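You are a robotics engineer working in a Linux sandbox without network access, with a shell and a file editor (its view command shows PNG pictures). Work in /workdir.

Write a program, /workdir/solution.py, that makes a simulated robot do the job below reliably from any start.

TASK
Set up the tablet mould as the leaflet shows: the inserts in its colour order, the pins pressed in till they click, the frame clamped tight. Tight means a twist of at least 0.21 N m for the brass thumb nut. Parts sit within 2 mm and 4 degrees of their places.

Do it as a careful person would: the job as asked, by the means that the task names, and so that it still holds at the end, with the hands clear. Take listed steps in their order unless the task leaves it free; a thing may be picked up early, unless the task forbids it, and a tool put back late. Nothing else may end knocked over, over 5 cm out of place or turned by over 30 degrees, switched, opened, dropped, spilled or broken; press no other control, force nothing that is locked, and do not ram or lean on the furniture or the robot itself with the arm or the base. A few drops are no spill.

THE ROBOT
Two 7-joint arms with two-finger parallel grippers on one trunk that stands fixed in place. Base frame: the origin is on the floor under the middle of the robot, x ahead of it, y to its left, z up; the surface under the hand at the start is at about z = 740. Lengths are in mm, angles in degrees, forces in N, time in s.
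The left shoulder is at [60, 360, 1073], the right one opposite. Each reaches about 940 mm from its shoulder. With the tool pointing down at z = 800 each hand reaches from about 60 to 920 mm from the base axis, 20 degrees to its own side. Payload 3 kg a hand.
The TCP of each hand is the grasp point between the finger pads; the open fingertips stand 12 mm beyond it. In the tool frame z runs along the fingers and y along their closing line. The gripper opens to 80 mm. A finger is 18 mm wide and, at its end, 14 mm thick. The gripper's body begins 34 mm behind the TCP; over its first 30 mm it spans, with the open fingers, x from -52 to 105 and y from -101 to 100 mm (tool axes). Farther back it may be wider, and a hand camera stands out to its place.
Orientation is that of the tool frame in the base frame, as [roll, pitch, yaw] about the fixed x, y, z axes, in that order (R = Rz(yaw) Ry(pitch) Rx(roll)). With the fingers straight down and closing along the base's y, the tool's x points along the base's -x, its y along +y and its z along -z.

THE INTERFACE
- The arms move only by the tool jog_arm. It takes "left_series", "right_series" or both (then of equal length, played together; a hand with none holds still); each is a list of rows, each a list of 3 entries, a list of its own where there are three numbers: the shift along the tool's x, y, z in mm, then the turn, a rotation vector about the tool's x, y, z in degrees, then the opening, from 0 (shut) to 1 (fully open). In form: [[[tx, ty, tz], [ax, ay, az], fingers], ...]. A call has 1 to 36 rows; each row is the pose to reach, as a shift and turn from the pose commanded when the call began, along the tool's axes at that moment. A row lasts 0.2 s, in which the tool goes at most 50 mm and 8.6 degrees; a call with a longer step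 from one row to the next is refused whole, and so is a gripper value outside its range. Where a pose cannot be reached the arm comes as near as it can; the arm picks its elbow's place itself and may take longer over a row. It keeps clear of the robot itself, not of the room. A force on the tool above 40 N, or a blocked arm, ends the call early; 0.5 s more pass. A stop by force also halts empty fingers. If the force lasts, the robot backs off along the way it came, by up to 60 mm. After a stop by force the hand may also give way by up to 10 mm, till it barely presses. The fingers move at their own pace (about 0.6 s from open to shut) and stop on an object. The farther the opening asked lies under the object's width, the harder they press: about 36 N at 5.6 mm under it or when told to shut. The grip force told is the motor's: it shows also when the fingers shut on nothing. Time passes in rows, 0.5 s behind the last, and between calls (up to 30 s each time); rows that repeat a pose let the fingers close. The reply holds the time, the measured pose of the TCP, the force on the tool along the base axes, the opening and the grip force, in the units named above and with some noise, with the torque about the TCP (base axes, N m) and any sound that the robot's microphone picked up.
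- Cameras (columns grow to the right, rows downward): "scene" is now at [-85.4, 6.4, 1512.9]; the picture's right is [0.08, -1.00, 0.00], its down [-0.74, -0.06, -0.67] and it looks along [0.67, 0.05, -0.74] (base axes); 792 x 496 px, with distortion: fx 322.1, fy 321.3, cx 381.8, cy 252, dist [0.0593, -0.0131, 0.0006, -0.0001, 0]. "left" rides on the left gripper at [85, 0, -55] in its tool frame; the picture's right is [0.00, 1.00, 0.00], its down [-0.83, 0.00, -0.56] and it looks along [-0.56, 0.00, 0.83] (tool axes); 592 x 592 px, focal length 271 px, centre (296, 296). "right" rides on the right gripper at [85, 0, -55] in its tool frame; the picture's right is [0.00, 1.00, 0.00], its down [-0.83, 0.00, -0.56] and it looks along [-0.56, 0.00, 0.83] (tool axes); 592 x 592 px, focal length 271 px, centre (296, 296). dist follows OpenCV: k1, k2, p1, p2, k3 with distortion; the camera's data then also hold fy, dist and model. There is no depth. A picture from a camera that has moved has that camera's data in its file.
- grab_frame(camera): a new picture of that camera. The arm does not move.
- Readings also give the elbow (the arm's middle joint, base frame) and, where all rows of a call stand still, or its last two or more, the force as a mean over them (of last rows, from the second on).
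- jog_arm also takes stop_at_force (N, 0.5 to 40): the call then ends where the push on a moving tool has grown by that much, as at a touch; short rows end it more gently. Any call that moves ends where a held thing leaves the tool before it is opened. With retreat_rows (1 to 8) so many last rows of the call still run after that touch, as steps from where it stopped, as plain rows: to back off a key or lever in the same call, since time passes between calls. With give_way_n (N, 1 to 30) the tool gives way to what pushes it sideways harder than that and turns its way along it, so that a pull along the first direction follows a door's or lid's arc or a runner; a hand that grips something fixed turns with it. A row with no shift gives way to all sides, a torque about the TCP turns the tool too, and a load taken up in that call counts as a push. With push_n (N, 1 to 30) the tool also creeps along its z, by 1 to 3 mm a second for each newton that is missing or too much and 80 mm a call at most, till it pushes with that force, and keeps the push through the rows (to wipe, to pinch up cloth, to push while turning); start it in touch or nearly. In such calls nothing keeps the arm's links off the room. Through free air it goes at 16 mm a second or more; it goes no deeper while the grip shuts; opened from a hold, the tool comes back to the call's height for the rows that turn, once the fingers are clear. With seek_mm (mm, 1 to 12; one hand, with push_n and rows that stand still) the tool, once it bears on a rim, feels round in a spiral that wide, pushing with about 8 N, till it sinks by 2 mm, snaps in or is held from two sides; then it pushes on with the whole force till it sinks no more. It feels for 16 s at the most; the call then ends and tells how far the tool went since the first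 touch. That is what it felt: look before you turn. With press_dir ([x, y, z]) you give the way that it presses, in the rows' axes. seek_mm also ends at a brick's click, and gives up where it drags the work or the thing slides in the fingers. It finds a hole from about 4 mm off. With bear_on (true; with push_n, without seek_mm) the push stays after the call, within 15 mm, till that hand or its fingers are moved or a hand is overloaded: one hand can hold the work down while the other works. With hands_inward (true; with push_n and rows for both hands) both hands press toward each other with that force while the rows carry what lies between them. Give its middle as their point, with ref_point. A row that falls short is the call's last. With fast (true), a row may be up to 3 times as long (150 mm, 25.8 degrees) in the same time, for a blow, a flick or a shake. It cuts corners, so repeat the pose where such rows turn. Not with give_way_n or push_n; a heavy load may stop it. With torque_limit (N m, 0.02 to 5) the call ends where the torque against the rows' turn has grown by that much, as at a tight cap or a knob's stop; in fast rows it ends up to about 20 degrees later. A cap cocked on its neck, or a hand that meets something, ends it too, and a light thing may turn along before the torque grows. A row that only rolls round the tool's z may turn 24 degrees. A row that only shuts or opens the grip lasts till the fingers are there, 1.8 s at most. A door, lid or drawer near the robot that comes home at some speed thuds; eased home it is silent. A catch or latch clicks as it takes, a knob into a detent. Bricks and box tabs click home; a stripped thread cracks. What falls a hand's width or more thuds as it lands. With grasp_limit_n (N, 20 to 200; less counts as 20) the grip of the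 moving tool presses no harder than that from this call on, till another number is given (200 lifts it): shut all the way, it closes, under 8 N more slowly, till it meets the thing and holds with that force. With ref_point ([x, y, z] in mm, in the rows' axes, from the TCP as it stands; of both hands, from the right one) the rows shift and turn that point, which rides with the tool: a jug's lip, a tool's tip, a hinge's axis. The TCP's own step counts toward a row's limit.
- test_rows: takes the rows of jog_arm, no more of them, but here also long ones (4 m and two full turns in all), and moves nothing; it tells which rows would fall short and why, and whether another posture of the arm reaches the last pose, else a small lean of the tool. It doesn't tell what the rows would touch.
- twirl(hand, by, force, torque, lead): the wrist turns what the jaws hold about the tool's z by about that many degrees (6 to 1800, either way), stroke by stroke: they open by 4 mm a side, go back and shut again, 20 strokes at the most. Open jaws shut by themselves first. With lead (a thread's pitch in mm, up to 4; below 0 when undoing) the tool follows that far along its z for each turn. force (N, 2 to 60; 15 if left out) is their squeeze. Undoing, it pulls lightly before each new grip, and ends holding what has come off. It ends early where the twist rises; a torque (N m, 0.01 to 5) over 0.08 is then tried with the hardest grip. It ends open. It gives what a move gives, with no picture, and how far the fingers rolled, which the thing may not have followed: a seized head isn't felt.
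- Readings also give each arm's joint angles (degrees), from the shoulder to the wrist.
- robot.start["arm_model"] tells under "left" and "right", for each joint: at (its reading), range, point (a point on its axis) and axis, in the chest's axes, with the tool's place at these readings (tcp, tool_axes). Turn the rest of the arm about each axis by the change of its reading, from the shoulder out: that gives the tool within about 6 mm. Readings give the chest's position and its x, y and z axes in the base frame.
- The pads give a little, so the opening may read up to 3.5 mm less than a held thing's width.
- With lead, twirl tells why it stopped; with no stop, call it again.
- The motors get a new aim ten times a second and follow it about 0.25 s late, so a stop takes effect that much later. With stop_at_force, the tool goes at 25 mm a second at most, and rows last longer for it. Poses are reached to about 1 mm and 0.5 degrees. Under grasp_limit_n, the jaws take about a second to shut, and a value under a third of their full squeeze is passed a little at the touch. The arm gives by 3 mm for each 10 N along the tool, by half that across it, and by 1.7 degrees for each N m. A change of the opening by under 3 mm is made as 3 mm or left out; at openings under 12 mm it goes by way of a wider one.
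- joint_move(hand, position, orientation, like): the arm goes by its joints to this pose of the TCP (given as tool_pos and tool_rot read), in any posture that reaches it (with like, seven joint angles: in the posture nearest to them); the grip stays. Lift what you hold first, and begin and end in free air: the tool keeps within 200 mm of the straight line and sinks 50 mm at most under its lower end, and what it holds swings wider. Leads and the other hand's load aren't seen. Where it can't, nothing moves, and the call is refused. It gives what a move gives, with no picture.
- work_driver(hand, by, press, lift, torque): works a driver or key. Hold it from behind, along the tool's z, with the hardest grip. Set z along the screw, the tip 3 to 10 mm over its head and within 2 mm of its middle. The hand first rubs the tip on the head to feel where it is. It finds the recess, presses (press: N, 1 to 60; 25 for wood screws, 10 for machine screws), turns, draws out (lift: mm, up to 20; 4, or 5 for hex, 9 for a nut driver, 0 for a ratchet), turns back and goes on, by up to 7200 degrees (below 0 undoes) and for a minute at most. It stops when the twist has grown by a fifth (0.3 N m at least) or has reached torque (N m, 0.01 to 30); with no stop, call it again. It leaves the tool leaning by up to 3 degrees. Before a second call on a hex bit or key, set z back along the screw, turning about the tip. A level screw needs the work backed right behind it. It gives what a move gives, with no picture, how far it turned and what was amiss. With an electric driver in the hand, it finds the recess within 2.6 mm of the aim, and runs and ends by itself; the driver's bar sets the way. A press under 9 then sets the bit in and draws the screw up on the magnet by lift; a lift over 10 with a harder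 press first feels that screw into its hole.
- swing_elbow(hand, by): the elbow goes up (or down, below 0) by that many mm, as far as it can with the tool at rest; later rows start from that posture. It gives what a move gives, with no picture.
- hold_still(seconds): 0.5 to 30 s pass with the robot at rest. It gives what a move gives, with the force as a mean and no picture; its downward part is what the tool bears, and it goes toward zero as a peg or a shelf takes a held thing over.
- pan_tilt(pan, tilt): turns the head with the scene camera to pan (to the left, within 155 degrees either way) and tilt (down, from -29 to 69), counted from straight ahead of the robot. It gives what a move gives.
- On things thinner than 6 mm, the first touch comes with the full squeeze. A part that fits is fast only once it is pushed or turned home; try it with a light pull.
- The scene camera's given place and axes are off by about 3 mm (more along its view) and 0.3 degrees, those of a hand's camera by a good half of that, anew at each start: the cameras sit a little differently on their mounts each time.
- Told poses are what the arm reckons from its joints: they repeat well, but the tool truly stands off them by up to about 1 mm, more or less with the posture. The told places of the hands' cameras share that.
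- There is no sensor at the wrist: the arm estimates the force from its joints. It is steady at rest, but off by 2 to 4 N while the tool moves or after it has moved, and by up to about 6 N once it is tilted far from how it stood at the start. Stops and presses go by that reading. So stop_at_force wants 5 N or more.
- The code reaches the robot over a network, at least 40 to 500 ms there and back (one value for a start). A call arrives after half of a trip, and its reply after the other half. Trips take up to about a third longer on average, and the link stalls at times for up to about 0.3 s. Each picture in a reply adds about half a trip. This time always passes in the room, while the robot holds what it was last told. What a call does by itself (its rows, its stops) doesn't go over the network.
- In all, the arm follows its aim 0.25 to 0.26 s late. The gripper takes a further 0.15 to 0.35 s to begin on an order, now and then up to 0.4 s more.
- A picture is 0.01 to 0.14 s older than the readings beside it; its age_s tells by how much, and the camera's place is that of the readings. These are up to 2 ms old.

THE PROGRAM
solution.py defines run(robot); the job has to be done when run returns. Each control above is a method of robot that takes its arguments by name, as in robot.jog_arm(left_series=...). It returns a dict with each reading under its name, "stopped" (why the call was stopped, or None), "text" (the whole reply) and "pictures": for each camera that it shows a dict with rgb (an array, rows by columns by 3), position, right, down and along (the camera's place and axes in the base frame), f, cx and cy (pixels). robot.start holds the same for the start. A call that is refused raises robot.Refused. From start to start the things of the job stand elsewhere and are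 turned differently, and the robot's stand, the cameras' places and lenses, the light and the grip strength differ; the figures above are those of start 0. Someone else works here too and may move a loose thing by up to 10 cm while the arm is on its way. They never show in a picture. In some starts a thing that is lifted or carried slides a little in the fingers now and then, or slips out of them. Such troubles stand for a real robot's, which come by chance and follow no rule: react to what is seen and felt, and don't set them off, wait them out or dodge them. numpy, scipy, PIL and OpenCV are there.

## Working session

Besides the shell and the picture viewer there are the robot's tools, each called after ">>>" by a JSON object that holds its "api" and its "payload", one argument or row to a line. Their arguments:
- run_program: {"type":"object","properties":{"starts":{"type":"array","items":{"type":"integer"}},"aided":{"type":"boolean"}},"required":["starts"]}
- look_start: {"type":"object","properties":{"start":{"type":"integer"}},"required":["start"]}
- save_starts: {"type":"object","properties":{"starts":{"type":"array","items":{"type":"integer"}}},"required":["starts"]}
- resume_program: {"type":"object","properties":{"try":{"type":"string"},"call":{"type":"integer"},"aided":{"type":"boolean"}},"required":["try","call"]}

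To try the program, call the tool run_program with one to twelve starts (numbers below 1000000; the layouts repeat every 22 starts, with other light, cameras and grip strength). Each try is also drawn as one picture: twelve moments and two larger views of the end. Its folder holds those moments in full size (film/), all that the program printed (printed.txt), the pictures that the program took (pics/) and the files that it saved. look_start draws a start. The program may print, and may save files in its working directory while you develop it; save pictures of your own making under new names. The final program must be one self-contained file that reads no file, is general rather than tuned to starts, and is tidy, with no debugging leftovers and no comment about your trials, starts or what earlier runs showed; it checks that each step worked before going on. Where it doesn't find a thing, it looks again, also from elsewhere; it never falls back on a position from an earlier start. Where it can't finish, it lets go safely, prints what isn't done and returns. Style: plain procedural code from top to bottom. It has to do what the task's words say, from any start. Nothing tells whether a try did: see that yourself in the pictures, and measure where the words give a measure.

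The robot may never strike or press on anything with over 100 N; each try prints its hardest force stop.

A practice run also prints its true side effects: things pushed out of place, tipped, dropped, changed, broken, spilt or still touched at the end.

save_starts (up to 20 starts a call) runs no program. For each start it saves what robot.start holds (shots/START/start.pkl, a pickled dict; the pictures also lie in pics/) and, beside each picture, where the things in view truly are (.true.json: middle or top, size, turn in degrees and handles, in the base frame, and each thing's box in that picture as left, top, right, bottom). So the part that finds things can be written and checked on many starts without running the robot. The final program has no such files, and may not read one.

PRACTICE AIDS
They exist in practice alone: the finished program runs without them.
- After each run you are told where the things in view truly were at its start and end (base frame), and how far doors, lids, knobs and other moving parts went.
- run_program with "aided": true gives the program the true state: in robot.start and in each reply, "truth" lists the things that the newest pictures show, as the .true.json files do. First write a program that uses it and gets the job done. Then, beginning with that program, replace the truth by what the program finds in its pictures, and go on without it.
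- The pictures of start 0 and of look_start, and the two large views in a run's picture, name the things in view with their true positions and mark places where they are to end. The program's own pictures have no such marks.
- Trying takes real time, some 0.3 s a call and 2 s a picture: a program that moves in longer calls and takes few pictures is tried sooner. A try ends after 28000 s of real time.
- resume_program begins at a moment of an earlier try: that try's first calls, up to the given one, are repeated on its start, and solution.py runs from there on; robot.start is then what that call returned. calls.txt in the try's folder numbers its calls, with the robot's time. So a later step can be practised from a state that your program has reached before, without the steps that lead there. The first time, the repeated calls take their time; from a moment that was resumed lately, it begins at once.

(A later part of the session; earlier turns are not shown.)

```bash
cd /workdir; cat dev/p4.py
```

```text
# ---------------------------------------------------------------- keeping track of the things

NEAR_FLAT = (50, 50, 1, 0.3, 0.3, 50)


def loose(kind, colour=None):
    return [thing for thing in state['loose'] if thing['kind'] == kind and colour in (None, thing['colour'])]


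def forget(things):
    state['loose'] = [thing for thing in state['loose'] if not any(thing is other for other in things)]


def name_of(thing):
    return f"the {thing['colour'] or ''} {thing['kind']}".replace('  ', ' ')


def without_fitted(views):
    """The views without the pins and nuts that are already on the mould."""
    fitted = [part for part in seated_parts(state['carrier']) if part['kind'] in ('pin', 'nut')]
    return [masked(view, fitted) for view in views]


def calibrate(views):
    for hand in SIDE:
        own = [view for view in views if view['hand'] == hand]
        state['mount'][hand] = np.median([mount_error(view)[0] for view in own], 0)
        for view in own:
            view['C'] = view['C'] + view['R'] @ state['mount'][hand]


def survey(shift):
    """Find everything anew."""
    views = overview(shift)
    if not state['mount']:
        calibrate(views + state['first views'])
    carrier = find_large(state['carrier'], views)
    if not sure(carrier):
        raise RuntimeError('the carrier is not to be seen')
    state['carrier'].update(carrier)
    views = without_fitted(views)
    found = [find_large(lying('block', carrier['p'] - [110, 290, 0], 0, 'wood'), views)]
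    if not carrier['framed']:
        found.append(find_large(lying('frame', carrier['p'] - [100, 0, 0], 0), views))
    found += [best_of(find_inserts(views, colour)) for colour in COLOURS if colour not in carrier['filled'].values()]
    state['loose'] = [thing for thing in found + find_nuts(views) + find_pins(views) if sure(thing)]
    map_surroundings(views, [carrier] + state['loose'])


def locate(thing, views, least=0.0):
    """Bring the place of the carrier, the frame or the block up to date; tells whether it was seen there."""
    seen = fit(thing, views, NEAR_FLAT)
    if not sure(seen) or seen['match'] < least:
        return False
    if seen['match'] < 0.68 and find_large(thing, views)['match'] > seen['match'] + 0.1:
        return False
    thing.update(lying(thing['kind'], seen['p'], heading(seen['R'][:, 0]), thing['colour']), match=seen['match'])
    return True


def close_look(hand, thing):
    """Measure a thing and its large neighbours from two sides; gives the thing as it lies now."""
    kind = thing['kind']
    views = without_fitted([look_at(hand, thing['p'], swing * SIDE[hand]) for swing in (35, -35)])
    for large in [state['carrier']] + loose('frame') + loose('block'):
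        if large is not thing and norm(solid(large) - thing['p']).min() < 70:
            locate(large, views, 0.68)
    if kind == 'frame':
        found = [dict(thing)] if locate(thing, views) else []
    elif kind == 'insert':
        found = [dict(insert, R=insert['R'] @ turn('z', 180 * (hole_lead(insert, views) < 0)))
                 for insert in find_inserts(views, thing['colour'])[:1]]
    elif kind == 'nut':
        found = find_nuts(views)
    else:
        found = [fit(pin, views, (5, 5, 5, 1, 10, 10), (3, 2, 2)) for pin in find_pins(views, thing['p'])]
    found = [seen for seen in found if sure(seen) and norm(seen['p'] - thing['p']) < 130]
    if not found:
        raise RuntimeError(f'{name_of(thing)} is no longer where it was')
    nearest = min(found, key=lambda seen: norm(seen['p'] - thing['p']))
    forget([thing] + [other for other in loose(kind) if any(norm(other['p'] - seen['p']) < 25 for seen in found)])
    state['loose'] += found
    return nearest


def check_hold(hand):
    if abs(state['reply'][hand + '_gripper_width'] - state['held'][hand]['width']) > 3:
        raise RuntimeError(f"{name_of(state['held'][hand])} has slipped")


def measure_hold(hand, views):
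    """See how a thing sits in the fingers; it may have slid along the pads or swivelled between them."""
    check_hold(hand)
    p, R = pose(hand)
    thing = held_thing(hand)
    axes = (R.T @ thing['R']) ** 2
    firm, slid = (np.sqrt(np.append([slide ** 2, 0.5, slide ** 2] @ axes, [0.5, swivel ** 2, 0.5] @ axes))
                  for slide, swivel in ((1.5, 2), (6, 12)))
    seen = fit(thing, views, firm, (5, 4, 3, 2, 2))
    starts = []
    for x, z, swivel in itertools.product((-6, 0, 6), (-4, 2, 8), (-14, 0, 14)):
        S = matrix(swivel * R[:, 1])
        starts.append(dict(thing, p=p + S @ (thing['p'] - p) + R @ [x, 0, z], R=S @ thing['R']))
    moved = best_of(fit(start, views, slid) for start in starts)
    hold(hand, moved if moved['match'] > seen['match'] + 0.08 else seen)


# ---------------------------------------------------------------- taking and laying down

LEANS = (0, 7, -7, 14, -14, 21, -21, 28, -28, 35, -35)
# Cost, play between a finger and the thing, margin around the fingers.
CARE = ((0, 8, 5), (3, 5, 3), (7, 3, 1.5), (12, 2, 0.5))
DETOUR = 25


def grips(kind):
    """Ways to hold a thing: cost, point on it, yaw of the hand, width, and how far under
    that point the fingers reach at best and at least."""
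    if kind == 'insert':
        return [(0, (0, 0, 9), 0, 52, 10, 7), (4, (0, 0, 9), 90, 74, 10, 7)]
    if kind == 'frame':
        return [(abs(x) / 4 + abs(y) / 4, (x, y, 5), 0, 22, 8.5, 6) for x in (0, 9, -9, 18, -18) for y in (0, 68, -68)]
    if kind == 'nut':
        return [(0, (0, 0, 8), yaw, 28, 12, 8) for yaw in range(0, 180, 15)]
    stations = ((0, 7, 9), (1, 11, 9), (2, 4, 9), (5, 15, 9), (2, -3, 9), (3, -19, 15), (9, 19, 9))
    return [(6, (0, 0, 0), 90, 52, 5, 3)] + [(cost + abs(skew) / 3, (x, 0, 0), skew, width, 5, 2)
                                              for cost, x, width in stations for skew in (0, 12, -12, 24, -24)]


def in_fingers(thing, point, p, R):
    """Where a thing will be in the tool frame once the fingers have shut on a point of it."""
    axes = R.T @ thing['R']
    at = (points(thing, point) - p) @ R * [1, 0, 1]
    if thing['kind'] == 'pin' and abs(axes[1, 0]) < 0.7:
        axes = matrix(swing_onto(axes[:, 0], axes[:, 0] * [1, 0, 1])) @ axes
    return dict(thing, p=at - axes @ point, R=axes, station=point)


def hand_for(thing, held):
    """The pose of a hand that brings what it holds to the pose of this thing."""
    R = thing['R'] @ held['R'].T
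    return thing['p'] - R @ held['p'], R


def grasps(things, use):
    """Grasps that reach and room allow, the best first.

    use tells for a hand and its hold on the thing the cost and pose of putting it to use, or None.
    """
    options, ready = [], []
    for thing in things:
        room = height_map(thing)
        rolls = (0, 8, -8, 15, -15) if thing['kind'] == 'pin' else (0,)
        for grip, flip, lean, roll, care in itertools.product(grips(thing['kind']), (0, 180), LEANS, rolls, CARE):
            options.append((grip[0] + abs(lean) / 4 + abs(roll) / 2 + care[0], thing, room, grip, flip, lean, roll, care))
    for n, (cost, thing, room, grip, flip, lean, roll, care) in enumerate(sorted(options, key=lambda o: o[0])):
        while ready and ready[0][0] <= cost:
            yield heapq.heappop(ready)[-1]
        _, point, yaw, width, depth, least = grip
        base = turn('z', heading(thing['R'][:, 0])) if thing['kind'] == 'pin' else thing['R']
        R = base @ attitude(yaw + flip, lean, roll)
        p = points(thing, point) - R @ [lean / 5, 0, 12]
        p += base[:, 2] * ((9 - abs(lean) / 5) * abs(np.sin(np.radians(lean))) - depth)
        hands = [hand for hand in SIDE if spare_reach(hand, p, R) > 4]
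        opening = min(width + 2 * care[1] + (0.35 * abs(yaw) if width < 20 else 0), 80)
        lift = max(0, 1 - finger_room(room, p, R, width, opening, care[2])) if hands else np.inf
        if depth - lift < least or not body_clear(room, p + lift * UP, R):
            continue
        p = p + lift * UP
        held = dict(in_fingers(thing, point, p, R), width=width)
        cost += 1.5 * lift + 10 * sum(norm(p - q) < 5 and norm(rotvec(R.T @ S)) < 6 for q, S in state['tried'])
        for hand in hands:
            goal = use(hand, held)
            total = cost + strain(hand, p, R) + (goal[0] if goal else DETOUR)
            if total < np.inf:
                heapq.heappush(ready, (total, n, hand, {
                    'hand': hand, 'thing': thing, 'p': p, 'R': R, 'opening': opening, 'held': held,
                    'goal': goal and goal[1:], 'cost': total}))
    yield from (entry[-1] for entry in sorted(ready))


def choose(things, use):
    """The best grasp that the arm confirms."""
    for grasp in itertools.islice(grasps(things, use), 25):
        hand, p, R = grasp['hand'], grasp['p'], grasp['R']
        park(OTHER[hand])
        above = (at_height(p, TRANSIT), R)
        onward = [(at_height(grasp['goal'][0], TRANSIT), grasp['goal'][1]), grasp['goal']] if grasp['goal'] else []
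        if in_reach(hand, above, (p, R), above, *onward):
            return grasp
    return None


def take(grasp):
    hand, thing, p, R = grasp['hand'], grasp['thing'], grasp['p'], grasp['R']
    state['tried'].append((p, R))
    state['opening'][hand] = grasp['opening']
    travel(hand, p + 55 * UP, R)
    slack = (5, 5, 0.7, 1, 1, 8) if thing['kind'] == 'pin' else (5, 5, 0.7, 0.3, 0.3, 5 * (thing['kind'] != 'nut') + 0.1)
    seen = fit(thing, [look(hand)], slack)
    if seen['match'] < SURE[thing['kind']] - 0.12 or norm(seen['p'] - thing['p']) > 6:
        raise RuntimeError(f'{name_of(thing)} has moved')
    S = turn('z', wrap(heading(seen['R'][:, 0]) - heading(thing['R'][:, 0])))
    p, R = at_height(seen['p'] + S @ (p - thing['p']), p[2]), S @ R
    move(hand, (p + 22 * UP, R), step=15, within=EXACT)
    if not lower(hand, p, R):
        raise RuntimeError(f'something is in the way of {name_of(thing)}')
    width, wanted = set_fingers(hand, 0), grasp['held']['width']
    if not wanted - (16 if thing['kind'] == 'insert' else 3.6) < width < wanted + 2.5:
        raise RuntimeError(f'the fingers missed {name_of(thing)}')
    forget([thing])
    seen['p'][2] = thing['p'][2]
    held = state['held'][hand] = dict(in_fingers(seen, grasp['held']['station'], *pose(hand)), width=width, size=wanted)
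    if thing['kind'] == 'insert':
        held['squash'] = np.where(abs(held['R'][1]) > 0.7, width / wanted, 1)
    move(hand, (p + 12 * UP, R), step=4)
    rise(hand, p[2] + 70)
    check_hold(hand)
    state['tried'].pop()


def let_go(hand, play):
    set_fingers(hand, state['held'].pop(hand)['size'] + 2 * play)


def lay_down(hand, receiver):
    """Put what a hand holds on a free part of the table that the receiving hand reaches with ease."""
    held, room = state['held'][hand], height_map()
    free = ((room[0] < TABLE + 1) & (cv2.erode(state['table'], np.ones((31, 31))) > 0)).astype(np.uint8)
    clearance = -cv2.distanceTransform(free, cv2.DIST_L2, 5)
    if held['kind'] == 'pin':
        across = np.cross(held['R'][:, 0], UP)
        across /= norm(across)
        held = dict(held, R=np.column_stack([held['R'][:, 0], across, np.cross(held['R'][:, 0], across)]))
    places = []
    for xy, yaw in itertools.product(grid(np.arange(440, 820, 30), np.arange(-400, 520, 30)).reshape(-1, 2), range(0, 360, 30)):
        if headroom(clearance, np.append(xy, 0)[None]) < 30:
            continue
        thing = lying(held['kind'], xy, yaw, held['colour'])
        if held['kind'] == 'pin':
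            thing = pin_at(thing['p'], yaw, -6.5)
        gap = headroom(clearance, solid(thing) * [1, 1, 0])
        p, R = hand_for(thing, held)
        drop = max(0.5, 1 - finger_room(room, p, R, held['width'], held['size'] + 10, 2),
                   7 - headroom(room[1], p + HAND_BODY @ R.T))
        if gap > 15 and drop < 35:
            cost = (strain(hand, p, R) + drop + max(0, 45 - gap) / 3 + norm(p - pose(hand)[0]) / 150
                    + max(0, 70 - spare_reach(receiver, thing['p'], DOWN)) / 4)
            places.append((cost, thing, p + drop * UP, R))
    park(OTHER[hand])
    for cost, thing, p, R in sorted(places, key=lambda place: place[0])[:20]:
        if cost < np.inf and in_reach(hand, (at_height(p, TRANSIT), R), (p, R)):
            travel(hand, p + 25 * UP, R)
            lower(hand, p, R, 7)
            let_go(hand, 5)
            rise(hand)
            state['loose'].append(thing)
            return thing
    raise RuntimeError(f'there is no place to lay {name_of(held)} down')


def clear_around(thing):
    """Move aside the part of the job that hems a thing in."""
    others = [other for other in state['loose'] if other is not thing and other['kind'] != 'block']
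    for other in sorted(others, key=lambda other: norm(solid(other) - thing['p']).min()):
        if norm(solid(other) - thing['p']).min() < 55:
            grasp = choose([other], lambda hand, held: None)
            if grasp:
                take(grasp)
                lay_down(grasp['hand'], grasp['hand'])
                return
    raise RuntimeError(f'there is no way to take {name_of(thing)}')


def fetch(kind, colour, use, able):
    """Take a thing in such a way that it can be put to use, if need be by laying it down elsewhere first.

    able are the hands that can do so. Gives the hand that holds it.
    """
    for _ in range(5):
        things = loose(kind, colour)
        if not things:
            raise RuntimeError(f"{name_of({'kind': kind, 'colour': colour})} is not to be seen")
        for hand in SIDE:
            unwind(hand)
        first = next(grasps(things, use), {'thing': things[0], 'hand': nearest_hand(things[0]['p'])})
        park(OTHER[first['hand']])
        thing = close_look(first['hand'], first['thing'])
        grasp = choose([thing], use)
        if not grasp:
            clear_around(thing)
            continue
        hand = grasp['hand']
        take(grasp)
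        if grasp['goal']:
            return hand
        lay_down(hand, hand if hand in able else OTHER[hand])
    raise RuntimeError(f'no useful grip on {name_of(thing)} was found')
```

```bash
cd /workdir; cat dev/p5.py; cat dev/dbg.py
```

```text
# ---------------------------------------------------------------- putting parts in their places

def seat_pose(hand, held, seats, room):
    """Cost and pose of the easiest way for a hand to bring what it holds to one of these seats, or None."""
    ways = []
    for seat in seats:
        p, R = hand_for(seat, held)
        cost = strain(hand, p, R)
        if hand in state['held']:
            cost += norm(rotvec(pose(hand)[1].T @ R)) / 100
        width = held['width'] - 8 * (held['width'] > 48)
        if cost < np.inf and body_clear(room, p, R) and finger_room(room, p, R, width, width + 5, 0) > -2:
            ways.append((cost, p, R))
    return min(ways, key=lambda found: found[0], default=None)


def spun(seat, axis, step):
    """A seat in all the turns about one of its axes that are the same to it."""
    return [dict(seat, R=seat['R'] @ turn(axis, angle)) for angle in range(0, 360, step)]


def able_hands(p):
    """The hands that reach a place when they lean outward."""
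    return [hand for hand in SIDE if spare_reach(hand, p, attitude(0, 25)) > 10]


def line_up(hand, seats, height):
    """Bring a held part over its seat and measure both in one picture. Gives the hand's pose at the seat."""
    last = None
    for _ in range(4):
        found = seat_pose(hand, state['held'][hand], seats(), height_map())
        if not found:
            raise RuntimeError(f"{name_of(state['held'][hand])} does not reach its place as it is held")
        _, p, R = found
        if last and norm(p - last[0]) < 5 and norm(rotvec(R.T @ last[1])) < 5:
            return p, R
        last = p, R
        if norm((pose(hand)[0] - p)[:2]) > 30:
            travel(hand, p + height * UP, R)
        move(hand, (p + height * UP, R))
        view = look(hand)
        measure_hold(hand, [view])
        if not locate(state['carrier'], [masked(view, [held_thing(hand)])]):
            raise RuntimeError('the carrier is no longer where it was')
    raise RuntimeError(f"{name_of(state['held'][hand])} cannot be lined up")


def tip_height(R):
    """How far the lowest edge of the fingertips lies under the TCP."""
    return 9 * abs(R[2, 0]) - 12 * R[2, 2]


def press_on(hand, top, R, opening, force):
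    """Press on a place with the fingertips. Gives how far above it they stay and what was heard."""
    p = top - R @ [9 * R[2, 0] / -0.7, 0, 12]
    p[2] = top[2] + tip_height(R)
    rise(hand, p[2] + 16)
    state['opening'][hand] = opening
    if norm((pose(hand)[0] - p)[:2]) > 20:
        travel(hand, p + 16 * UP, R)
    move(hand, (p + 16 * UP, R))
    set_fingers(hand, opening)
    z, heard = push_down(hand, force, 14)
    rise(hand, p[2] + 45)
    return z - p[2], heard


def presser(top):
    """A hand and an attitude for pressing on a place of the mould."""
    hand = nearest_hand(top)
    park(OTHER[hand])
    yaw = (heading(state['carrier']['R'][:, 0]) + 90) % 180 - 90
    lean = next((lean for lean in range(0, 30, 5) if spare_reach(hand, top, attitude(yaw, lean)) > 20), 30)
    return hand, attitude(yaw, lean)


def inspect(hand, part, slack):
    """Look at a part on the mould from two sides. Gives it as seen, and the views."""
    views = [look_at(hand, part['p'], swing * SIDE[hand]) for swing in (-25, 25)]
    return fit(part, views, slack), views


def set_insert(k, colour):
    carrier = state['carrier']
    room = height_map()

    def seats():
        return [insert_seat(carrier, k, colour)]

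    hand = fetch('insert', colour, lambda hand, held: seat_pose(hand, held, seats(), room), able_hands(seats()[0]['p']))
    p, R = line_up(hand, seats, 50)
    move(hand, (p + 11 * UP, R), step=15, within=EXACT)
    z, _ = push_down(hand, 9, 10)
    if z > p[2] + 5:
        z, _ = push_down(hand, 14, seek_mm=3)
    if z > p[2] + 5:
        raise RuntimeError(f'the {colour} insert does not go into its pocket')
    size = state['held'][hand]['size']
    let_go(hand, 1 if size < 60 else 3)
    for force in (18, 28):
        gap, _ = press_on(hand, points(seats()[0], [0, 0, 9]), R, size - 12, force)
        if gap < 1:
            break
    seen, views = inspect(hand, seats()[0], (3, 3, 2, 4, 4, 4))
    locate(carrier, [masked(view, [seen]) for view in views])
    seat = seats()[0]
    if (gap > 2 or not sure(seen) or norm(seen['p'] - seat['p']) > 3
            or norm(rotvec(seen['R'].T @ seat['R'])) > 3.5 or hole_lead(seen, views) < 0):
        raise RuntimeError(f'the {colour} insert does not sit right')
    carrier['filled'][k] = colour


def meeting(giver, pin):
    """Cost and pose for a hand to offer a pin head first, or None if its hold on the pin does not allow it."""
    angle = np.degrees(np.arccos(pin['R'][2, 0]))
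    if abs(pin['R'][1, 0]) > 0.3 or not (3 < pin['station'][0] < 16 and 80 < angle < 113):
        return None
    lean, side = 15 + angle / 2, SIDE[giver]
    R = attitude(-90 * side, lean) if pin['R'][0, 0] > 0 else attitude(90 * side, -lean)
    return abs(angle - 91) / 2.5, np.array([state['carrier']['p'][0] - 115, 20 * side, 875]), R


def hand_over(giver):
    """Pass a pin from the hand that holds its shank to the other, which takes it by the head."""
    taker = OTHER[giver]
    offer = meeting(giver, state['held'][giver])
    if not offer:
        raise RuntimeError('the pin lies askew in the fingers')
    travel(giver, *offer[1:])
    state['opening'][taker] = 36
    for back in (60, 25):
        pin = held_thing(giver)
        R = attitude(90 * SIDE[giver], 60)
        R = matrix(swing_onto(R @ turn('y', 30)[:, 2], pin['R'][:, 0])) @ R
        p = points(pin, [-20, 0, 0]) - 3 * R[:, 2]
        if back == 60:
            travel(taker, p - back * R[:, 2], R)
            measure_hold(giver, [look(giver), hide_fingers(look(taker), giver)])
    move(taker, (p - back * R[:, 2], R), step=20)
    if not follow(taker, way(taker, [(p, R)], 5), stop_at_force=8) and norm(pose(taker)[0] - p) > 3:
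        raise RuntimeError('the hands meet before the pin is reached')
    width = set_fingers(taker, 0)
    if not 12 < width < 17:
        raise RuntimeError('the head of the pin was missed')
    state['held'][taker] = dict(in_fingers(pin, (-20, 0, 0), *pose(taker)), width=width, size=15)
    let_go(giver, 10)
    p, R = pose(giver)
    move(giver, (p - 60 * R[:, 2], R), step=15)
    measure_hold(taker, [look(taker), hide_fingers(look(giver), taker)])
    park(giver)
    return taker


def set_pin():
    carrier = state['carrier']
    free = [k for k in range(4) if k not in carrier['pinned']]
    givers = [OTHER[hand] for k in free for hand in able_hands(pin_seat(carrier, k)['p'] + 20 * UP)]
    hand = hand_over(fetch('pin', 'red', lambda hand, held: meeting(hand, held) if hand in givers else None, givers))
    k = min(free, key=lambda k: -SIDE[hand] * pin_seat(carrier, k)['p'][1])
    p, R = line_up(hand, lambda: spun(pin_seat(carrier, k), 'x', 10), 55)
    move(hand, (p + 16 * UP, R), step=15, within=EXACT)
    z, heard = push_down(hand, 25, seek_mm=4)
    if z > p[2] + 8:
        raise RuntimeError('the pin does not find its hole')
    let_go(hand, 8)
    carrier['pinned'].append(k)
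    rise(hand, p[2] + 45)
    if 'snap' in heard:
        state['clicked'].add(k)


def press_pin(k):
    """Make sure that a pin stands in its hole and is home."""
    carrier = state['carrier']
    hand, R = presser(pin_seat(carrier, k)['p'])
    seen, views = inspect(hand, pin_seat(carrier, k), (6, 1, 1, 1, 2, 2))
    locate(carrier, views)
    seat = pin_seat(carrier, k)
    if seen['match'] < 0.45 or norm((seen['p'] - seat['p'])[:2]) > 4:
        carrier['pinned'].remove(k)
        state['clicked'].discard(k)
        raise RuntimeError('a pin does not stand in its hole')
    if k in state['clicked'] and seen['p'][2] < seat['p'][2] + 2.5:
        return
    gap, heard = press_on(hand, points(seat, [-PIN_TIP, 0, 0]), R, 0, 28)
    if gap > 2.5 and 'snap' not in heard:
        raise RuntimeError('a pin does not click home')
    state['clicked'].add(k)


def set_frame():
    carrier = state['carrier']
    room = height_map()

    def seats():
        return spun(frame_seat(carrier), 'z', 180)

    def use(hand, held):
        return seat_pose(hand, held, seats(), room) if held['station'][1] == 0 else None

    hand = fetch('frame', None, use, able_hands(carrier['p']))
    for yaw in (0, 0.5, -0.5):
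        p, R = line_up(hand, seats, 60)
        R = turn('z', yaw) @ R
        move(hand, (p + 30 * UP, R), step=15, within=EXACT)
        follow(hand, way(hand, [(p, R)], 2), stop_at_force=10)
        if pose(hand)[0][2] > p[2] + 4:
            push_down(hand, 10, seek_mm=2)
        if pose(hand)[0][2] < p[2] + 4:
            break
        rise(hand, p[2] + 60)
    else:
        raise RuntimeError('the frame does not go over the studs')
    let_go(hand, 3)
    rise(hand)
    seen, views = inspect(hand, dict(carrier, framed=True), (3, 3, 3, 2, 2, 3))
    if not sure(seen) or abs(seen['p'][2] - carrier['p'][2]) > 4:
        raise RuntimeError('the frame does not sit right')
    carrier['framed'] = True
    locate(carrier, views)


# ---------------------------------------------------------------- the nuts

TORQUE = 0.32
PITCH = 1.25


def upright_hand(top, room):
    """The hand that can stand upright over a stud and turn about it, or None."""
    hand = nearest_hand(top)
    if spare_reach(hand, top, DOWN) > 12 and all(body_clear(room, top, attitude(yaw)) for yaw in range(0, 360, 20)):
        return hand
    return None


def draw_near(k):
    """Draw the mould by a stud until a hand can work on that stud."""
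    carrier, room = state['carrier'], height_map()
    for _ in range(3):
        top = stud_top(carrier, k)
        if upright_hand(top, room):
            return
        hand = nearest_hand(top)
        park(OTHER[hand])
        R = attitude(heading(from_shoulder(hand, top)) / 2, 25)
        if not locate(carrier, [look_at(hand, top)]):
            raise RuntimeError('the carrier is no longer where it was')
        top = stud_top(carrier, k)
        pull = next((d for d in range(5, 60, 5) if upright_hand(top - [d - 4, 0, 0], room)), 60)
        p = top - R @ [5, 0, 12]
        p[2] = top[2] - 10 + tip_height(R)
        state['opening'][hand] = 24
        travel(hand, p + 25 * UP, R)
        if not lower(hand, p, R) or not 5 < set_fingers(hand, 0) < 10:
            raise RuntimeError('the stud was missed')
        follow(hand, way(hand, [(p - [pull, 0, 0], R)], 4))
        set_fingers(hand, 24)
        rise(hand)
        carrier['p'] = carrier['p'] - [pull / 3, 0, 0]
        views = [look_at(hand, carrier['p'])]
        seen = find_large(carrier, views)
        if not sure(seen):
            raise RuntimeError('the carrier is no longer where it was')
        carrier.update(seen)
        room = height_map()
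    raise RuntimeError('a stud stays out of reach')


def twirl(hand, angle):
    """Screw a nut down; tells whether the torque was reached."""
    reply = command('twirl', hand=hand, by=angle, lead=PITCH, torque=TORQUE, force=25)
    state['opening'][hand] = reply[hand + '_gripper_width']
    return 'torque asked' in str(reply['stopped'])


def start_nut(k):
    """Set a nut on its stud and run it most of the way down."""
    carrier = state['carrier']
    draw_near(k)
    room = height_map()
    worker = upright_hand(stud_top(carrier, k), room)

    def seats():
        return spun(nut_seat(carrier, k, 7), 'z', 15)

    def use(hand, held):
        return seat_pose(hand, held, seats(), room) if hand == worker and held['R'][2, 2] < -0.998 else None

    hand = fetch('nut', 'brass', use, [worker])
    p, R = line_up(hand, seats, 45)
    if R[2, 2] > -0.995:
        raise RuntimeError('the nut lies askew in the fingers')
    move(hand, (p + 10 * UP, R), step=15, within=EXACT)
    z, _ = push_down(hand, 8, seek_mm=3)
    if z > p[2] + 3.5:
        raise RuntimeError('the nut does not find its stud')
    state['held'].pop(hand)
    carrier['nuts'].append(k)
    twirl(hand, 1440)
    rise(hand, p[2] + 45)


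def tighten(k):
    """Turn a nut until it takes the torque. Gives the angle that this took."""
    carrier = state['carrier']
    hand = nearest_hand(stud_top(carrier, k))
    park(OTHER[hand])
    state['opening'][hand] = 44
    top = stud_top(carrier, k)
    R = attitude(wrist_middle(hand, top, DOWN) + 45 * SIDE[hand])
    travel(hand, top + 50 * UP, R)
    view = look(hand)
    locate(carrier, [view])
    seen = fit(nut_seat(carrier, k, 2), [view], (1, 1, 4, 0.5, 0.5, 0.1))
    if seen['match'] < 0.35:
        carrier['nuts'].remove(k)
        raise RuntimeError('a nut is not on its stud')
    home = nut_seat(carrier, k)['p']
    p = at_height((home + seen['p']) / 2, max(seen['p'][2], home[2]) + 7.5)
    move(hand, (p + 20 * UP, R), step=15, within=EXACT)
    if not lower(hand, p, R):
        raise RuntimeError('something is in the way of a nut')
    angle, tight = 0, False
    while not tight and angle < 2400 and pose(hand)[0][2] > home[2] + 4.5:
        tight = twirl(hand, 480)
        angle += abs(state['reply'].get('fingers rolled', 480))
    rise(hand, p[2] + 45)
    if not tight:
        raise RuntimeError('a nut does not come tight')
    return angle


# ---------------------------------------------------------------- the job

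SHIFTS = ((0, 0, 0), (40, -50, 12), (-10, 50, -12), (70, 20, 0))


def read_leaflet():
    """The colour order, once two looks at the leaflet agree on it."""
    carrier, readings = state['carrier'], []
    hand = nearest_hand(carrier['p'])
    park(OTHER[hand])
    for x, y, z in ((-110, -60, 930), (-110, 30, 910), (-70, -20, 960), (-140, 90, 900), (-140, -120, 900), (-60, 60, 920)):
        travel(hand, at_height(carrier['p'] + [x, y, 0], z), attitude(0, 30))
        order = read_order(look(hand), carrier)
        if order and order in readings:
            state['order'] = order
            return
        readings.append(order)
    raise RuntimeError('the leaflet cannot be read')


def free_hands():
    """Get both hands out of the work and lay down what they still hold."""
    for hand in sorted(SIDE, key=lambda hand: hand in state['held']):
        if state['opening'][hand] == 0:
            width = set_fingers(hand, 0)
            if width < 2:
                state['held'].pop(hand, None)
            if hand not in state['held']:
                set_fingers(hand, width + 14)
        p, R = pose(hand)
        if R[2, 2] > -0.7:
            move(hand, (p - 50 * R[:, 2], R), step=15)
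        rise(hand)
    for hand in list(state['held']):
        lay_down(hand, hand)


def attempt(step, *arguments, tries=5):
    """Do a step; after a mishap free the hands, find everything anew and try again."""
    for n in range(tries):
        try:
            if n:
                free_hands()
                survey(SHIFTS[n % len(SHIFTS)])
            return step(*arguments)
        except (RuntimeError, state['robot'].Refused) as trouble:
            print(f'Trouble: {trouble}')
            if n == tries - 1:
                raise


def find_parts():
    if 'surroundings' not in state:
        survey(SHIFTS[0])


def pin_step():
    carrier = state['carrier']
    if set(carrier['pinned']) == state['pressed']:
        set_pin()
    k = carrier['pinned'][-1]
    press_pin(k)
    state['pressed'].add(k)


def nut_step(k, finish):
    if k not in state['carrier']['nuts']:
        start_nut(k)
    return tighten(k) if finish else None


def run(robot):
    carrier = dict(lying('carrier', (700, 80), 0), filled={}, pinned=[], framed=False, nuts=[])
    state.update(robot=robot, reply=robot.start, opening={'left': 80, 'right': 80}, gain={}, mount={}, held={},
                 carrier=carrier, loose=[], tried=[], clicked=set(), pressed=set())
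    state['first views'] = [make_view(robot.start['pictures'][hand], hand, *pose(hand), 80) for hand in SIDE]
    remaining = ['the inserts', 'the pins', 'the frame', 'the nuts']
    try:
        attempt(find_parts)
        attempt(read_leaflet)
        for k, colour in enumerate(state['order']):
            attempt(set_insert, k, colour)
        remaining.pop(0)
        for _ in POCKETS:
            attempt(pin_step)
        remaining.pop(0)
        attempt(set_frame)
        remaining.pop(0)
        for k in range(2):
            attempt(draw_near, k)
        attempt(nut_step, 0, False)
        attempt(nut_step, 1, True)
        for k in (0, 1, 0, 1, 0, 1):
            if attempt(nut_step, k, True) < 30:
                break
        remaining.pop(0)
    except (RuntimeError, robot.Refused):
        print('Not done:', ', '.join(remaining))
    try:
        free_hands()
        for hand in SIDE:
            park(hand)
    except (RuntimeError, robot.Refused) as trouble:
        print(f'The hands could not be cleared: {trouble}')
    if not remaining:
        print('The mould is set up:', ', '.join(state['order']))


# ================= debug
import pickle as _pk, time as _tm, copy as _cp, sys as _sys, traceback as _tb
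np.set_printoptions(precision=1, suppress=True, linewidth=200)
_L = {'n': 0, 'truth': [], 'looks': [], 'depth': 0, 'f': None, 't': 0}
_NAMES={'carrier':('carrier',None),'clamp':('frame',None),'pin block':('block','wood'),'arched':('insert','pink'),'pointed':('insert','blue'),'oval':('insert','green'),'oblong':('insert','purple'),'thumb nut':('nut','brass'),'core pin':('pin','red')}
def _log(*a):
    if _L['f'] is None: _L['f'] = open('log.txt', 'w')
    print('%4d %6.1f' % (_L['n'], _L['t']), '  ' * _L['depth'], *a, file=_L['f'], flush=True)
def _err(t):
    if t is None: return 'None'
    s = '%s%s h%.0f s%.0f m%.2f' % (t['kind'], t['p'], heading(t['R'][:, 0]), np.degrees(np.arcsin(t['R'][2, 0])), t.get('match', 0))
    c = []
    for u in _L['truth'] or []:
        for k, (kind, col) in _NAMES.items():
            if 'yaw' in u and k in u['name'] and 'leaflet' not in u['name'] and kind == t['kind'] and col == t['colour']:
                p = np.array(u['centre'], float)
                if kind == 'carrier': p[2] -= 16
                c.append((norm(p - t['p']), p, u))
    if c:
        d, p, u = min(c, key=lambda x: x[0])
        s += ' ERR%s' % (t['p'] - p)
        if t['kind'] == 'pin': s += ' tilt%s' % u['tilt']
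        elif t['kind'] != 'nut': s += ' dy%.1f tilt%s' % ((heading(t['R'][:, 0]) - u['yaw']) % 180 - 90, u['tilt'])
    return s
class _Robot:
    def __init__(s, r): s.r = r; s.start = r.start; s.Refused = r.Refused
    def __getattr__(s, name):
        def f(**kw):
            _L['n'] += 1
            try: r = getattr(s.r, name)(**kw)
            except s.r.Refused as e:
                _log('REFUSED', name, e); raise
            _L['t'] = r.get('time_s', _L['t'])
            opts = {k: v for k, v in kw.items() if 'series' not in k and k != 'press_dir'}
            if name == 'grab_frame':
                _L['truth'] = r.get('truth'); h = kw['camera']
                m = {k: v for k, v in r['pictures'][h].items() if k != 'rgb'}
                fr = _sys._getframe(); callers = []
                while fr: callers.append(fr.f_code.co_name); fr = fr.f_back
                _L['looks'].append(dict(m, n=_L['n'], cam=h, tool=pose(h), other=pose(OTHER[h]), opening=state['reply'][h + '_gripper_width'], truth=_L['truth'], callers=callers,
                                        state=_cp.deepcopy({k: state[k] for k in ('held', 'carrier', 'loose', 'mount', 'gain')}), reply={k: v for k, v in state['reply'].items() if k not in ('pictures', 'text', 'truth')}))
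                _pk.dump(_L['looks'], open('looks.pkl', 'wb'))
                _log('pic', h)
            elif name == 'test_rows':
                if 'fall short' in r['text']: _log('test_rows', r['text'][:200].replace('\n', ' '))
            else:
                h = kw.get('hand') or ('left' if 'left_series' in kw else 'right')
                t, y = tilt_and_yaw(turn('z', r[h + '_tool_rot'][2]) @ turn('y', r[h + '_tool_rot'][1]) @ turn('x', r[h + '_tool_rot'][0]))
                if name == 'joint_move': _log('joints', state['reply'][h + '_joint angles'], r[h + '_joint angles'])
                ex = {k: r[k] for k in r if k in ('heard', 'fingers rolled', 'strokes') or 'first touch' in k}
                _log('.', name[:3], h[0], len(kw.get(h + '_series', '')), np.array(r[h + '_tool_pos']), 'y%.1f t%.1f' % (y, norm(t)), 'F', np.array(r[h + '_contact_force']), 'w', r[h + '_gripper_width'], opts or '', ex or '', (r['stopped'] or '')[:150], ('Tz %s' % r[h + '_ft_torque'][2]) if name == 'twirl' else '')
            return r
        return f
def _wrap(name, after=None, before=None):
    f = globals()[name]
    def g(*a, **k):
        if before: _log(name, before(*a))
        _L['depth'] += bool(before); t0 = _tm.process_time()
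        try: r = f(*a, **k)
        except Exception as e:
            _log('!!', name, repr(e)[:150]); raise
        finally: _L['depth'] -= bool(before)
        if after: _log('=', name, after(r, *a), 'cpu%.1f' % (_tm.process_time() - t0))
        return r
    globals()[name] = g
def _g(g):
    if not g: return 'NONE'
    t, y = tilt_and_yaw(g['R'])
    return f"{g['hand']} {g['p']} cost {g['cost']:.1f} st {g['held']['station']} op {g['opening']:.0f} tilt {norm(t):.0f} yaw {y:.0f} " + ('direct' if g['goal'] else 'RELAY')
def _sv(r, *a):
    _pk.dump((state['surroundings'][::4, ::4], state['table'][::4, ::4]), open('map.pkl', 'wb'))
    return '\n        '.join([str(state['mount'])] + [_err(t) for t in [state['carrier']] + state['loose']])
_wrap('survey', _sv, lambda *a: a)
_wrap('close_look', lambda r, *a: _err(r), lambda h, t: (h, _err(t)))
_wrap('locate', lambda r, t, v, *a: (r, _err(t), '%.2f' % match(t, v)))
_wrap('measure_hold', lambda r, h, v: (_err(held_thing(h)), state['held'][h]['p']))
_wrap('choose', lambda r, *a: _g(r))
_wrap('inspect', lambda r, *a: _err(r[0]))
_wrap('press_on', lambda r, *a: r, lambda *a: '')
_wrap('line_up', lambda r, *a: r[0], lambda *a: '')
_wrap('read_order', lambda r, *a: r)
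_wrap('hole_lead', lambda r, *a: '%.2f' % r)
_wrap('tighten', lambda r, *a: r, lambda *a: a)
for _n in ('take', 'lay_down', 'hand_over', 'clear_around', 'free_hands', 'set_pin', 'set_frame'): _wrap(_n, None, lambda *a: '')
for _n in ('set_insert', 'press_pin', 'start_nut', 'draw_near'): _wrap(_n, None, lambda *a: a)
_run = run
def run(robot):
    try: _run(_Robot(robot))
    except Exception:
        _log(_tb.format_exc()); print(_tb.format_exc()[-600:])
    print('t', _L['t'], 'calls', _L['n'], 'pics', len(_L['looks']))
```

```bash
cd /workdir; cat dev/rep.py; cat /tmp/sub.py; cat dev/lg.sh; cat dev/build.sh; ls runs; head -20 all.txt; cat /tmp/t1.py
```

```text
import sys,os,glob,pickle,time; sys.path.insert(0,'/workdir/dev')
os.system('cat /workdir/dev/p[1-5].py > /tmp/pp.py'); sys.path.insert(0,'/tmp')
from data import *; import pp; from pp import *
np.set_printoptions(precision=1,suppress=True,linewidth=190)
def looks(run):
    d=f'/workdir/runs/{run}/'; L=pickle.load(open(d+'looks.pkl','rb'))
    F=[f for f in sorted(glob.glob(d+'pics/*.png'),key=lambda f:int(os.path.basename(f).split('_')[0])) if not os.path.basename(f).startswith('000')]
    for m,f in zip(L,F): m['file']=f
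    return {m['n']:m for m in L}
def view(m):
    state.update(m['state']); state['reply']=m['reply']; state.setdefault('tried',[])
    v=make_view(dict(m,rgb=np.array(Image.open(m['file']).convert('RGB'))),m['cam'],*m['tool'],m['opening'])
    v['truth']=true_things(m['truth'] or []); return v
def pic(v,things=(),S=1.5,mask=False):
    im=np.clip(v['image']*(0.5+0.5*v['free'][...,None] if mask else 1),0,255).astype(np.uint8); im=cv2.resize(im,None,fx=S,fy=S,interpolation=cv2.INTER_CUBIC)
    for t,c in zip(things,[(0,255,0),(255,255,0),(255,0,255),(0,255,255)]*9): draw(pp,v,t,im,(0,0),S,c)
    return im
def crop(v,t,things,r=45,S=300):
    c=project(v,t['p']); rad=v['f']*r/((t['p']-v['C'])@v['M'][2]); o=c-rad; s=S/(2*rad)
    im=cv2.warpAffine(np.clip(v['image'],0,255).astype(np.uint8),np.array([[s,0,-(o[0]-.5)*s-.5],[0,s,-(o[1]-.5)*s-.5]]),(S,S),flags=cv2.INTER_CUBIC)
    for u,c in zip(things,[(0,255,0),(255,255,0),(255,0,255),(0,255,255)]*9): draw(pp,v,u,im,o,s,c)
    return im
def save(ims,cols=None):
    cols=cols or len(ims); ims=list(ims)+[ims[0]*0]*(-len(ims)%cols)
    Image.fromarray(np.vstack([np.hstack(ims[i:i+cols]) for i in range(0,len(ims),cols)])).save('/workdir/a.png')
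def truth(v,t):
    c=[u for u in v['truth'] if u['kind']==t['kind'] and u['colour']==t['colour']]
    return min(c,key=lambda u:norm(u['p']-t['p'])) if c else None
def loadmap(run):
    H,T=pickle.load(open(f'/workdir/runs/{run}/map.pkl','rb'))
    state['surroundings'],state['table']=(np.kron(x,np.ones((4,4),np.float32)) for x in (H,T))
def showg(g):
    if not g: return 'NONE'
    t,y=tilt_and_yaw(g['R'])
    return f"{g['hand'][0]} {g['p']} cost {g['cost']:.1f} st {g['held']['station']} w{g['held']['width']} op {g['opening']:.0f} tilt {t} yaw {y:.0f} "+('direct tilt %.0f'%norm(tilt_and_yaw(g['goal'][1])[0]) if g['goal'] else 'RELAY')
def mapimg(H,c,r=200,S=600):
    i,j=(np.array(c[:2])-MAP_CORNER).astype(int); m=np.pad(H,r,constant_values=740)[i:i+2*r,j:j+2*r][::-1,::-1]
    m=cv2.applyColorMap(np.clip(np.sqrt(np.maximum(m-740,0))*20,0,255).astype(np.uint8),cv2.COLORMAP_TURBO)
    return cv2.resize(m,(S,S),interpolation=cv2.INTER_NEAREST)[...,::-1]
def sub(f,*pairs):
    f='/workdir/dev/'+f; s=open(f).read()
    for a,b in pairs:
        assert s.count(a)==1,(f,a,s.count(a))
        s=s.replace(a,b)
    open(f,'w').write(s)
def between(f,a,b,new):
    f='/workdir/dev/'+f; s=open(f).read(); i=s.index(a); j=s.index(b,i) if b else len(s)
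    open(f,'w').write(s[:i]+new+s[j:])
#!/bin/sh
# brief log: run from to
awk -v a=${2:-0} -v b=${3:-99999} '$1+0>=a && $1+0<=b && $1 ~ /^[0-9]+$/' /workdir/runs/$1/log.txt | grep -v ' pic ' | awk '!/\. jog/ || /push_n|stopped/' | sed -e 's/np.float64//g; s/np.True_/T/; s/np.False_/F/; s/ cpu0\.[0-9]//; s/  */ /g; s/; the commanded.*//; s/the left tool went since the first touch/went/; s/the right tool went since the first touch/went/; s/stopped in row//' | cut -c1-${W:-200}
#!/bin/sh
cd /workdir; cat dev/p[1-5].py > /tmp/pp.py
if [ "$1" = final ]; then cp /tmp/pp.py solution.py; else cat /tmp/pp.py dev/dbg.py $1 > solution.py; fi
python3 -c "import ast;ast.parse(open('/workdir/solution.py').read())" && python3 -c "import sys;sys.path.insert(0,'/workdir');import solution"; rm -rf __pycache__
003_start7
004_start0
005_start0
006_start0
007_start0
008_start0
009_start0
010_start0
011_start0
012_start0
013_start0
013_start12
013_start15
013_start16
013_start2
013_start21
013_start7
013_start8
014_start0
014_start17
014_start19
014_start3
015_start0
016_start0
016_start17
016_start19
016_start3
017_start0
017_start1
017_start13
017_start19
018_start0
018_start1
018_start13
018_start19
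--- 0 [553.2, 297.5, 1036.4] [602.3, -136.0, 995.1] [4.6, 48.0]
   aluminium moul 674 8 767 | -90 0 
   arched mould i 687 247 749 | 22 0 
   brass thumb nu 755 -269 748 | 48 0 
   brass thumb nu 780 -98 748 | 117 0 
   clamp frame    565 -5 745 | -90 0 
   core pin       488 34 746 | 17 84 
   core pin       509 -49 751 | -161 98 
   core pin       685 -368 746 | -90 84 
   core pin       836 -213 746 | 60 84 
   oblong mould i 740 347 749 | -116 0 
   oval mould ins 593 233 749 | -86 0 
   pin block      570 -285 750 | -90 0 
   pointed mould  536 347 749 | 179 0 
   tablet mould l 929 45 873 | -84 0 
   wax heart      681 -450 749 | -78 0 
   wax macaron    580 -445 750 | -90 0 
--- 1 [506.7, 181.5, 1086.6] [513.9, -252.9, 1002.9] [10.0, 49.4]
   aluminium moul 589 56 767 | -91 0 
   arched mould i 499 313 749 | 178 0 
exec(open('/tmp/hdr.py').read())
def show(g):
    if not g: return 'NONE'
    t,y=tilt_and_yaw(g['R'])
    return f"{g['hand'][0]} {g['thing']['p'][:2].round()} cost {g['cost']:.1f} st {g['held']['station']} w{g['held']['width']} op {g['opening']:.0f} tilt {norm(t):.0f} yaw {y:.0f} z {g['p'][2]:.1f} "+('direct tilt %.0f'%norm(tilt_and_yaw(g['goal'][1])[0]) if g['goal'] else 'RELAY')
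for s in map(int,sys.argv[1:]):
    vs=views(pp,s)
    if s==int(sys.argv[1]): print([(v['tag'],v['hand'][0]) for v in vs])
    ov=[v for v in vs if v['p'][2]>1000 and v['tag']!='start'][:4]
    carrier = dict(lying('carrier', (700, 80), 0), filled={}, pinned=[], framed=False, nuts=[])
    state.update(held={},carrier=carrier,loose=[],tried=[])
    pp.overview=lambda shift: ov
    t=time.time(); survey((0,0,0)); T=[u for v in vs for u in v['truth']]
    print('---',s,len(ov),'%.1fs'%(time.time()-t),err(carrier,T),[t['kind'][0]+err(t,T) for t in state['loose']])
    for k,c in enumerate(COLOURS):
        room=height_map(); t=time.time()
        for ins in loose('insert',c):
            g=next(grasps([ins],lambda h,held: seat_pose(h,held,[insert_seat(carrier,k,c)],room)),None)
            print('  ',c,show(g),'%.1fs'%(time.time()-t)); forget([ins])
        carrier['filled'][k]=c
    while loose('pin'):
        t=time.time(); g=next(grasps(loose('pin'),meeting),None); print('   pin',show(g),'%.1fs'%(time.time()-t))
        if not g: break
        forget([g['thing']])
    carrier['pinned']=[0,1,2,3]; forget(loose('pin'))
    room=height_map(); t=time.time()
    g=next(grasps(loose('frame'),lambda h,held: seat_pose(h,held,spun(frame_seat(carrier),'z',180),room) if held['station'][1]==0 else None),None); print('   frame',show(g),'%.1fs'%(time.time()-t))
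    forget(loose('frame')); carrier['framed']=True; room=height_map()
    for k in range(2):
        w=upright_hand(stud_top(carrier,k),room); t=time.time()
        g=next(grasps(loose('nut'),lambda h,held: seat_pose(h,held,spun(nut_seat(carrier,k,7),'z',15),room) if h==w and held['R'][2,2]<-.998 else None),None)
        print('   nut',w,show(g),'%.1fs'%(time.time()-t))
        if g: forget([g['thing']])
```

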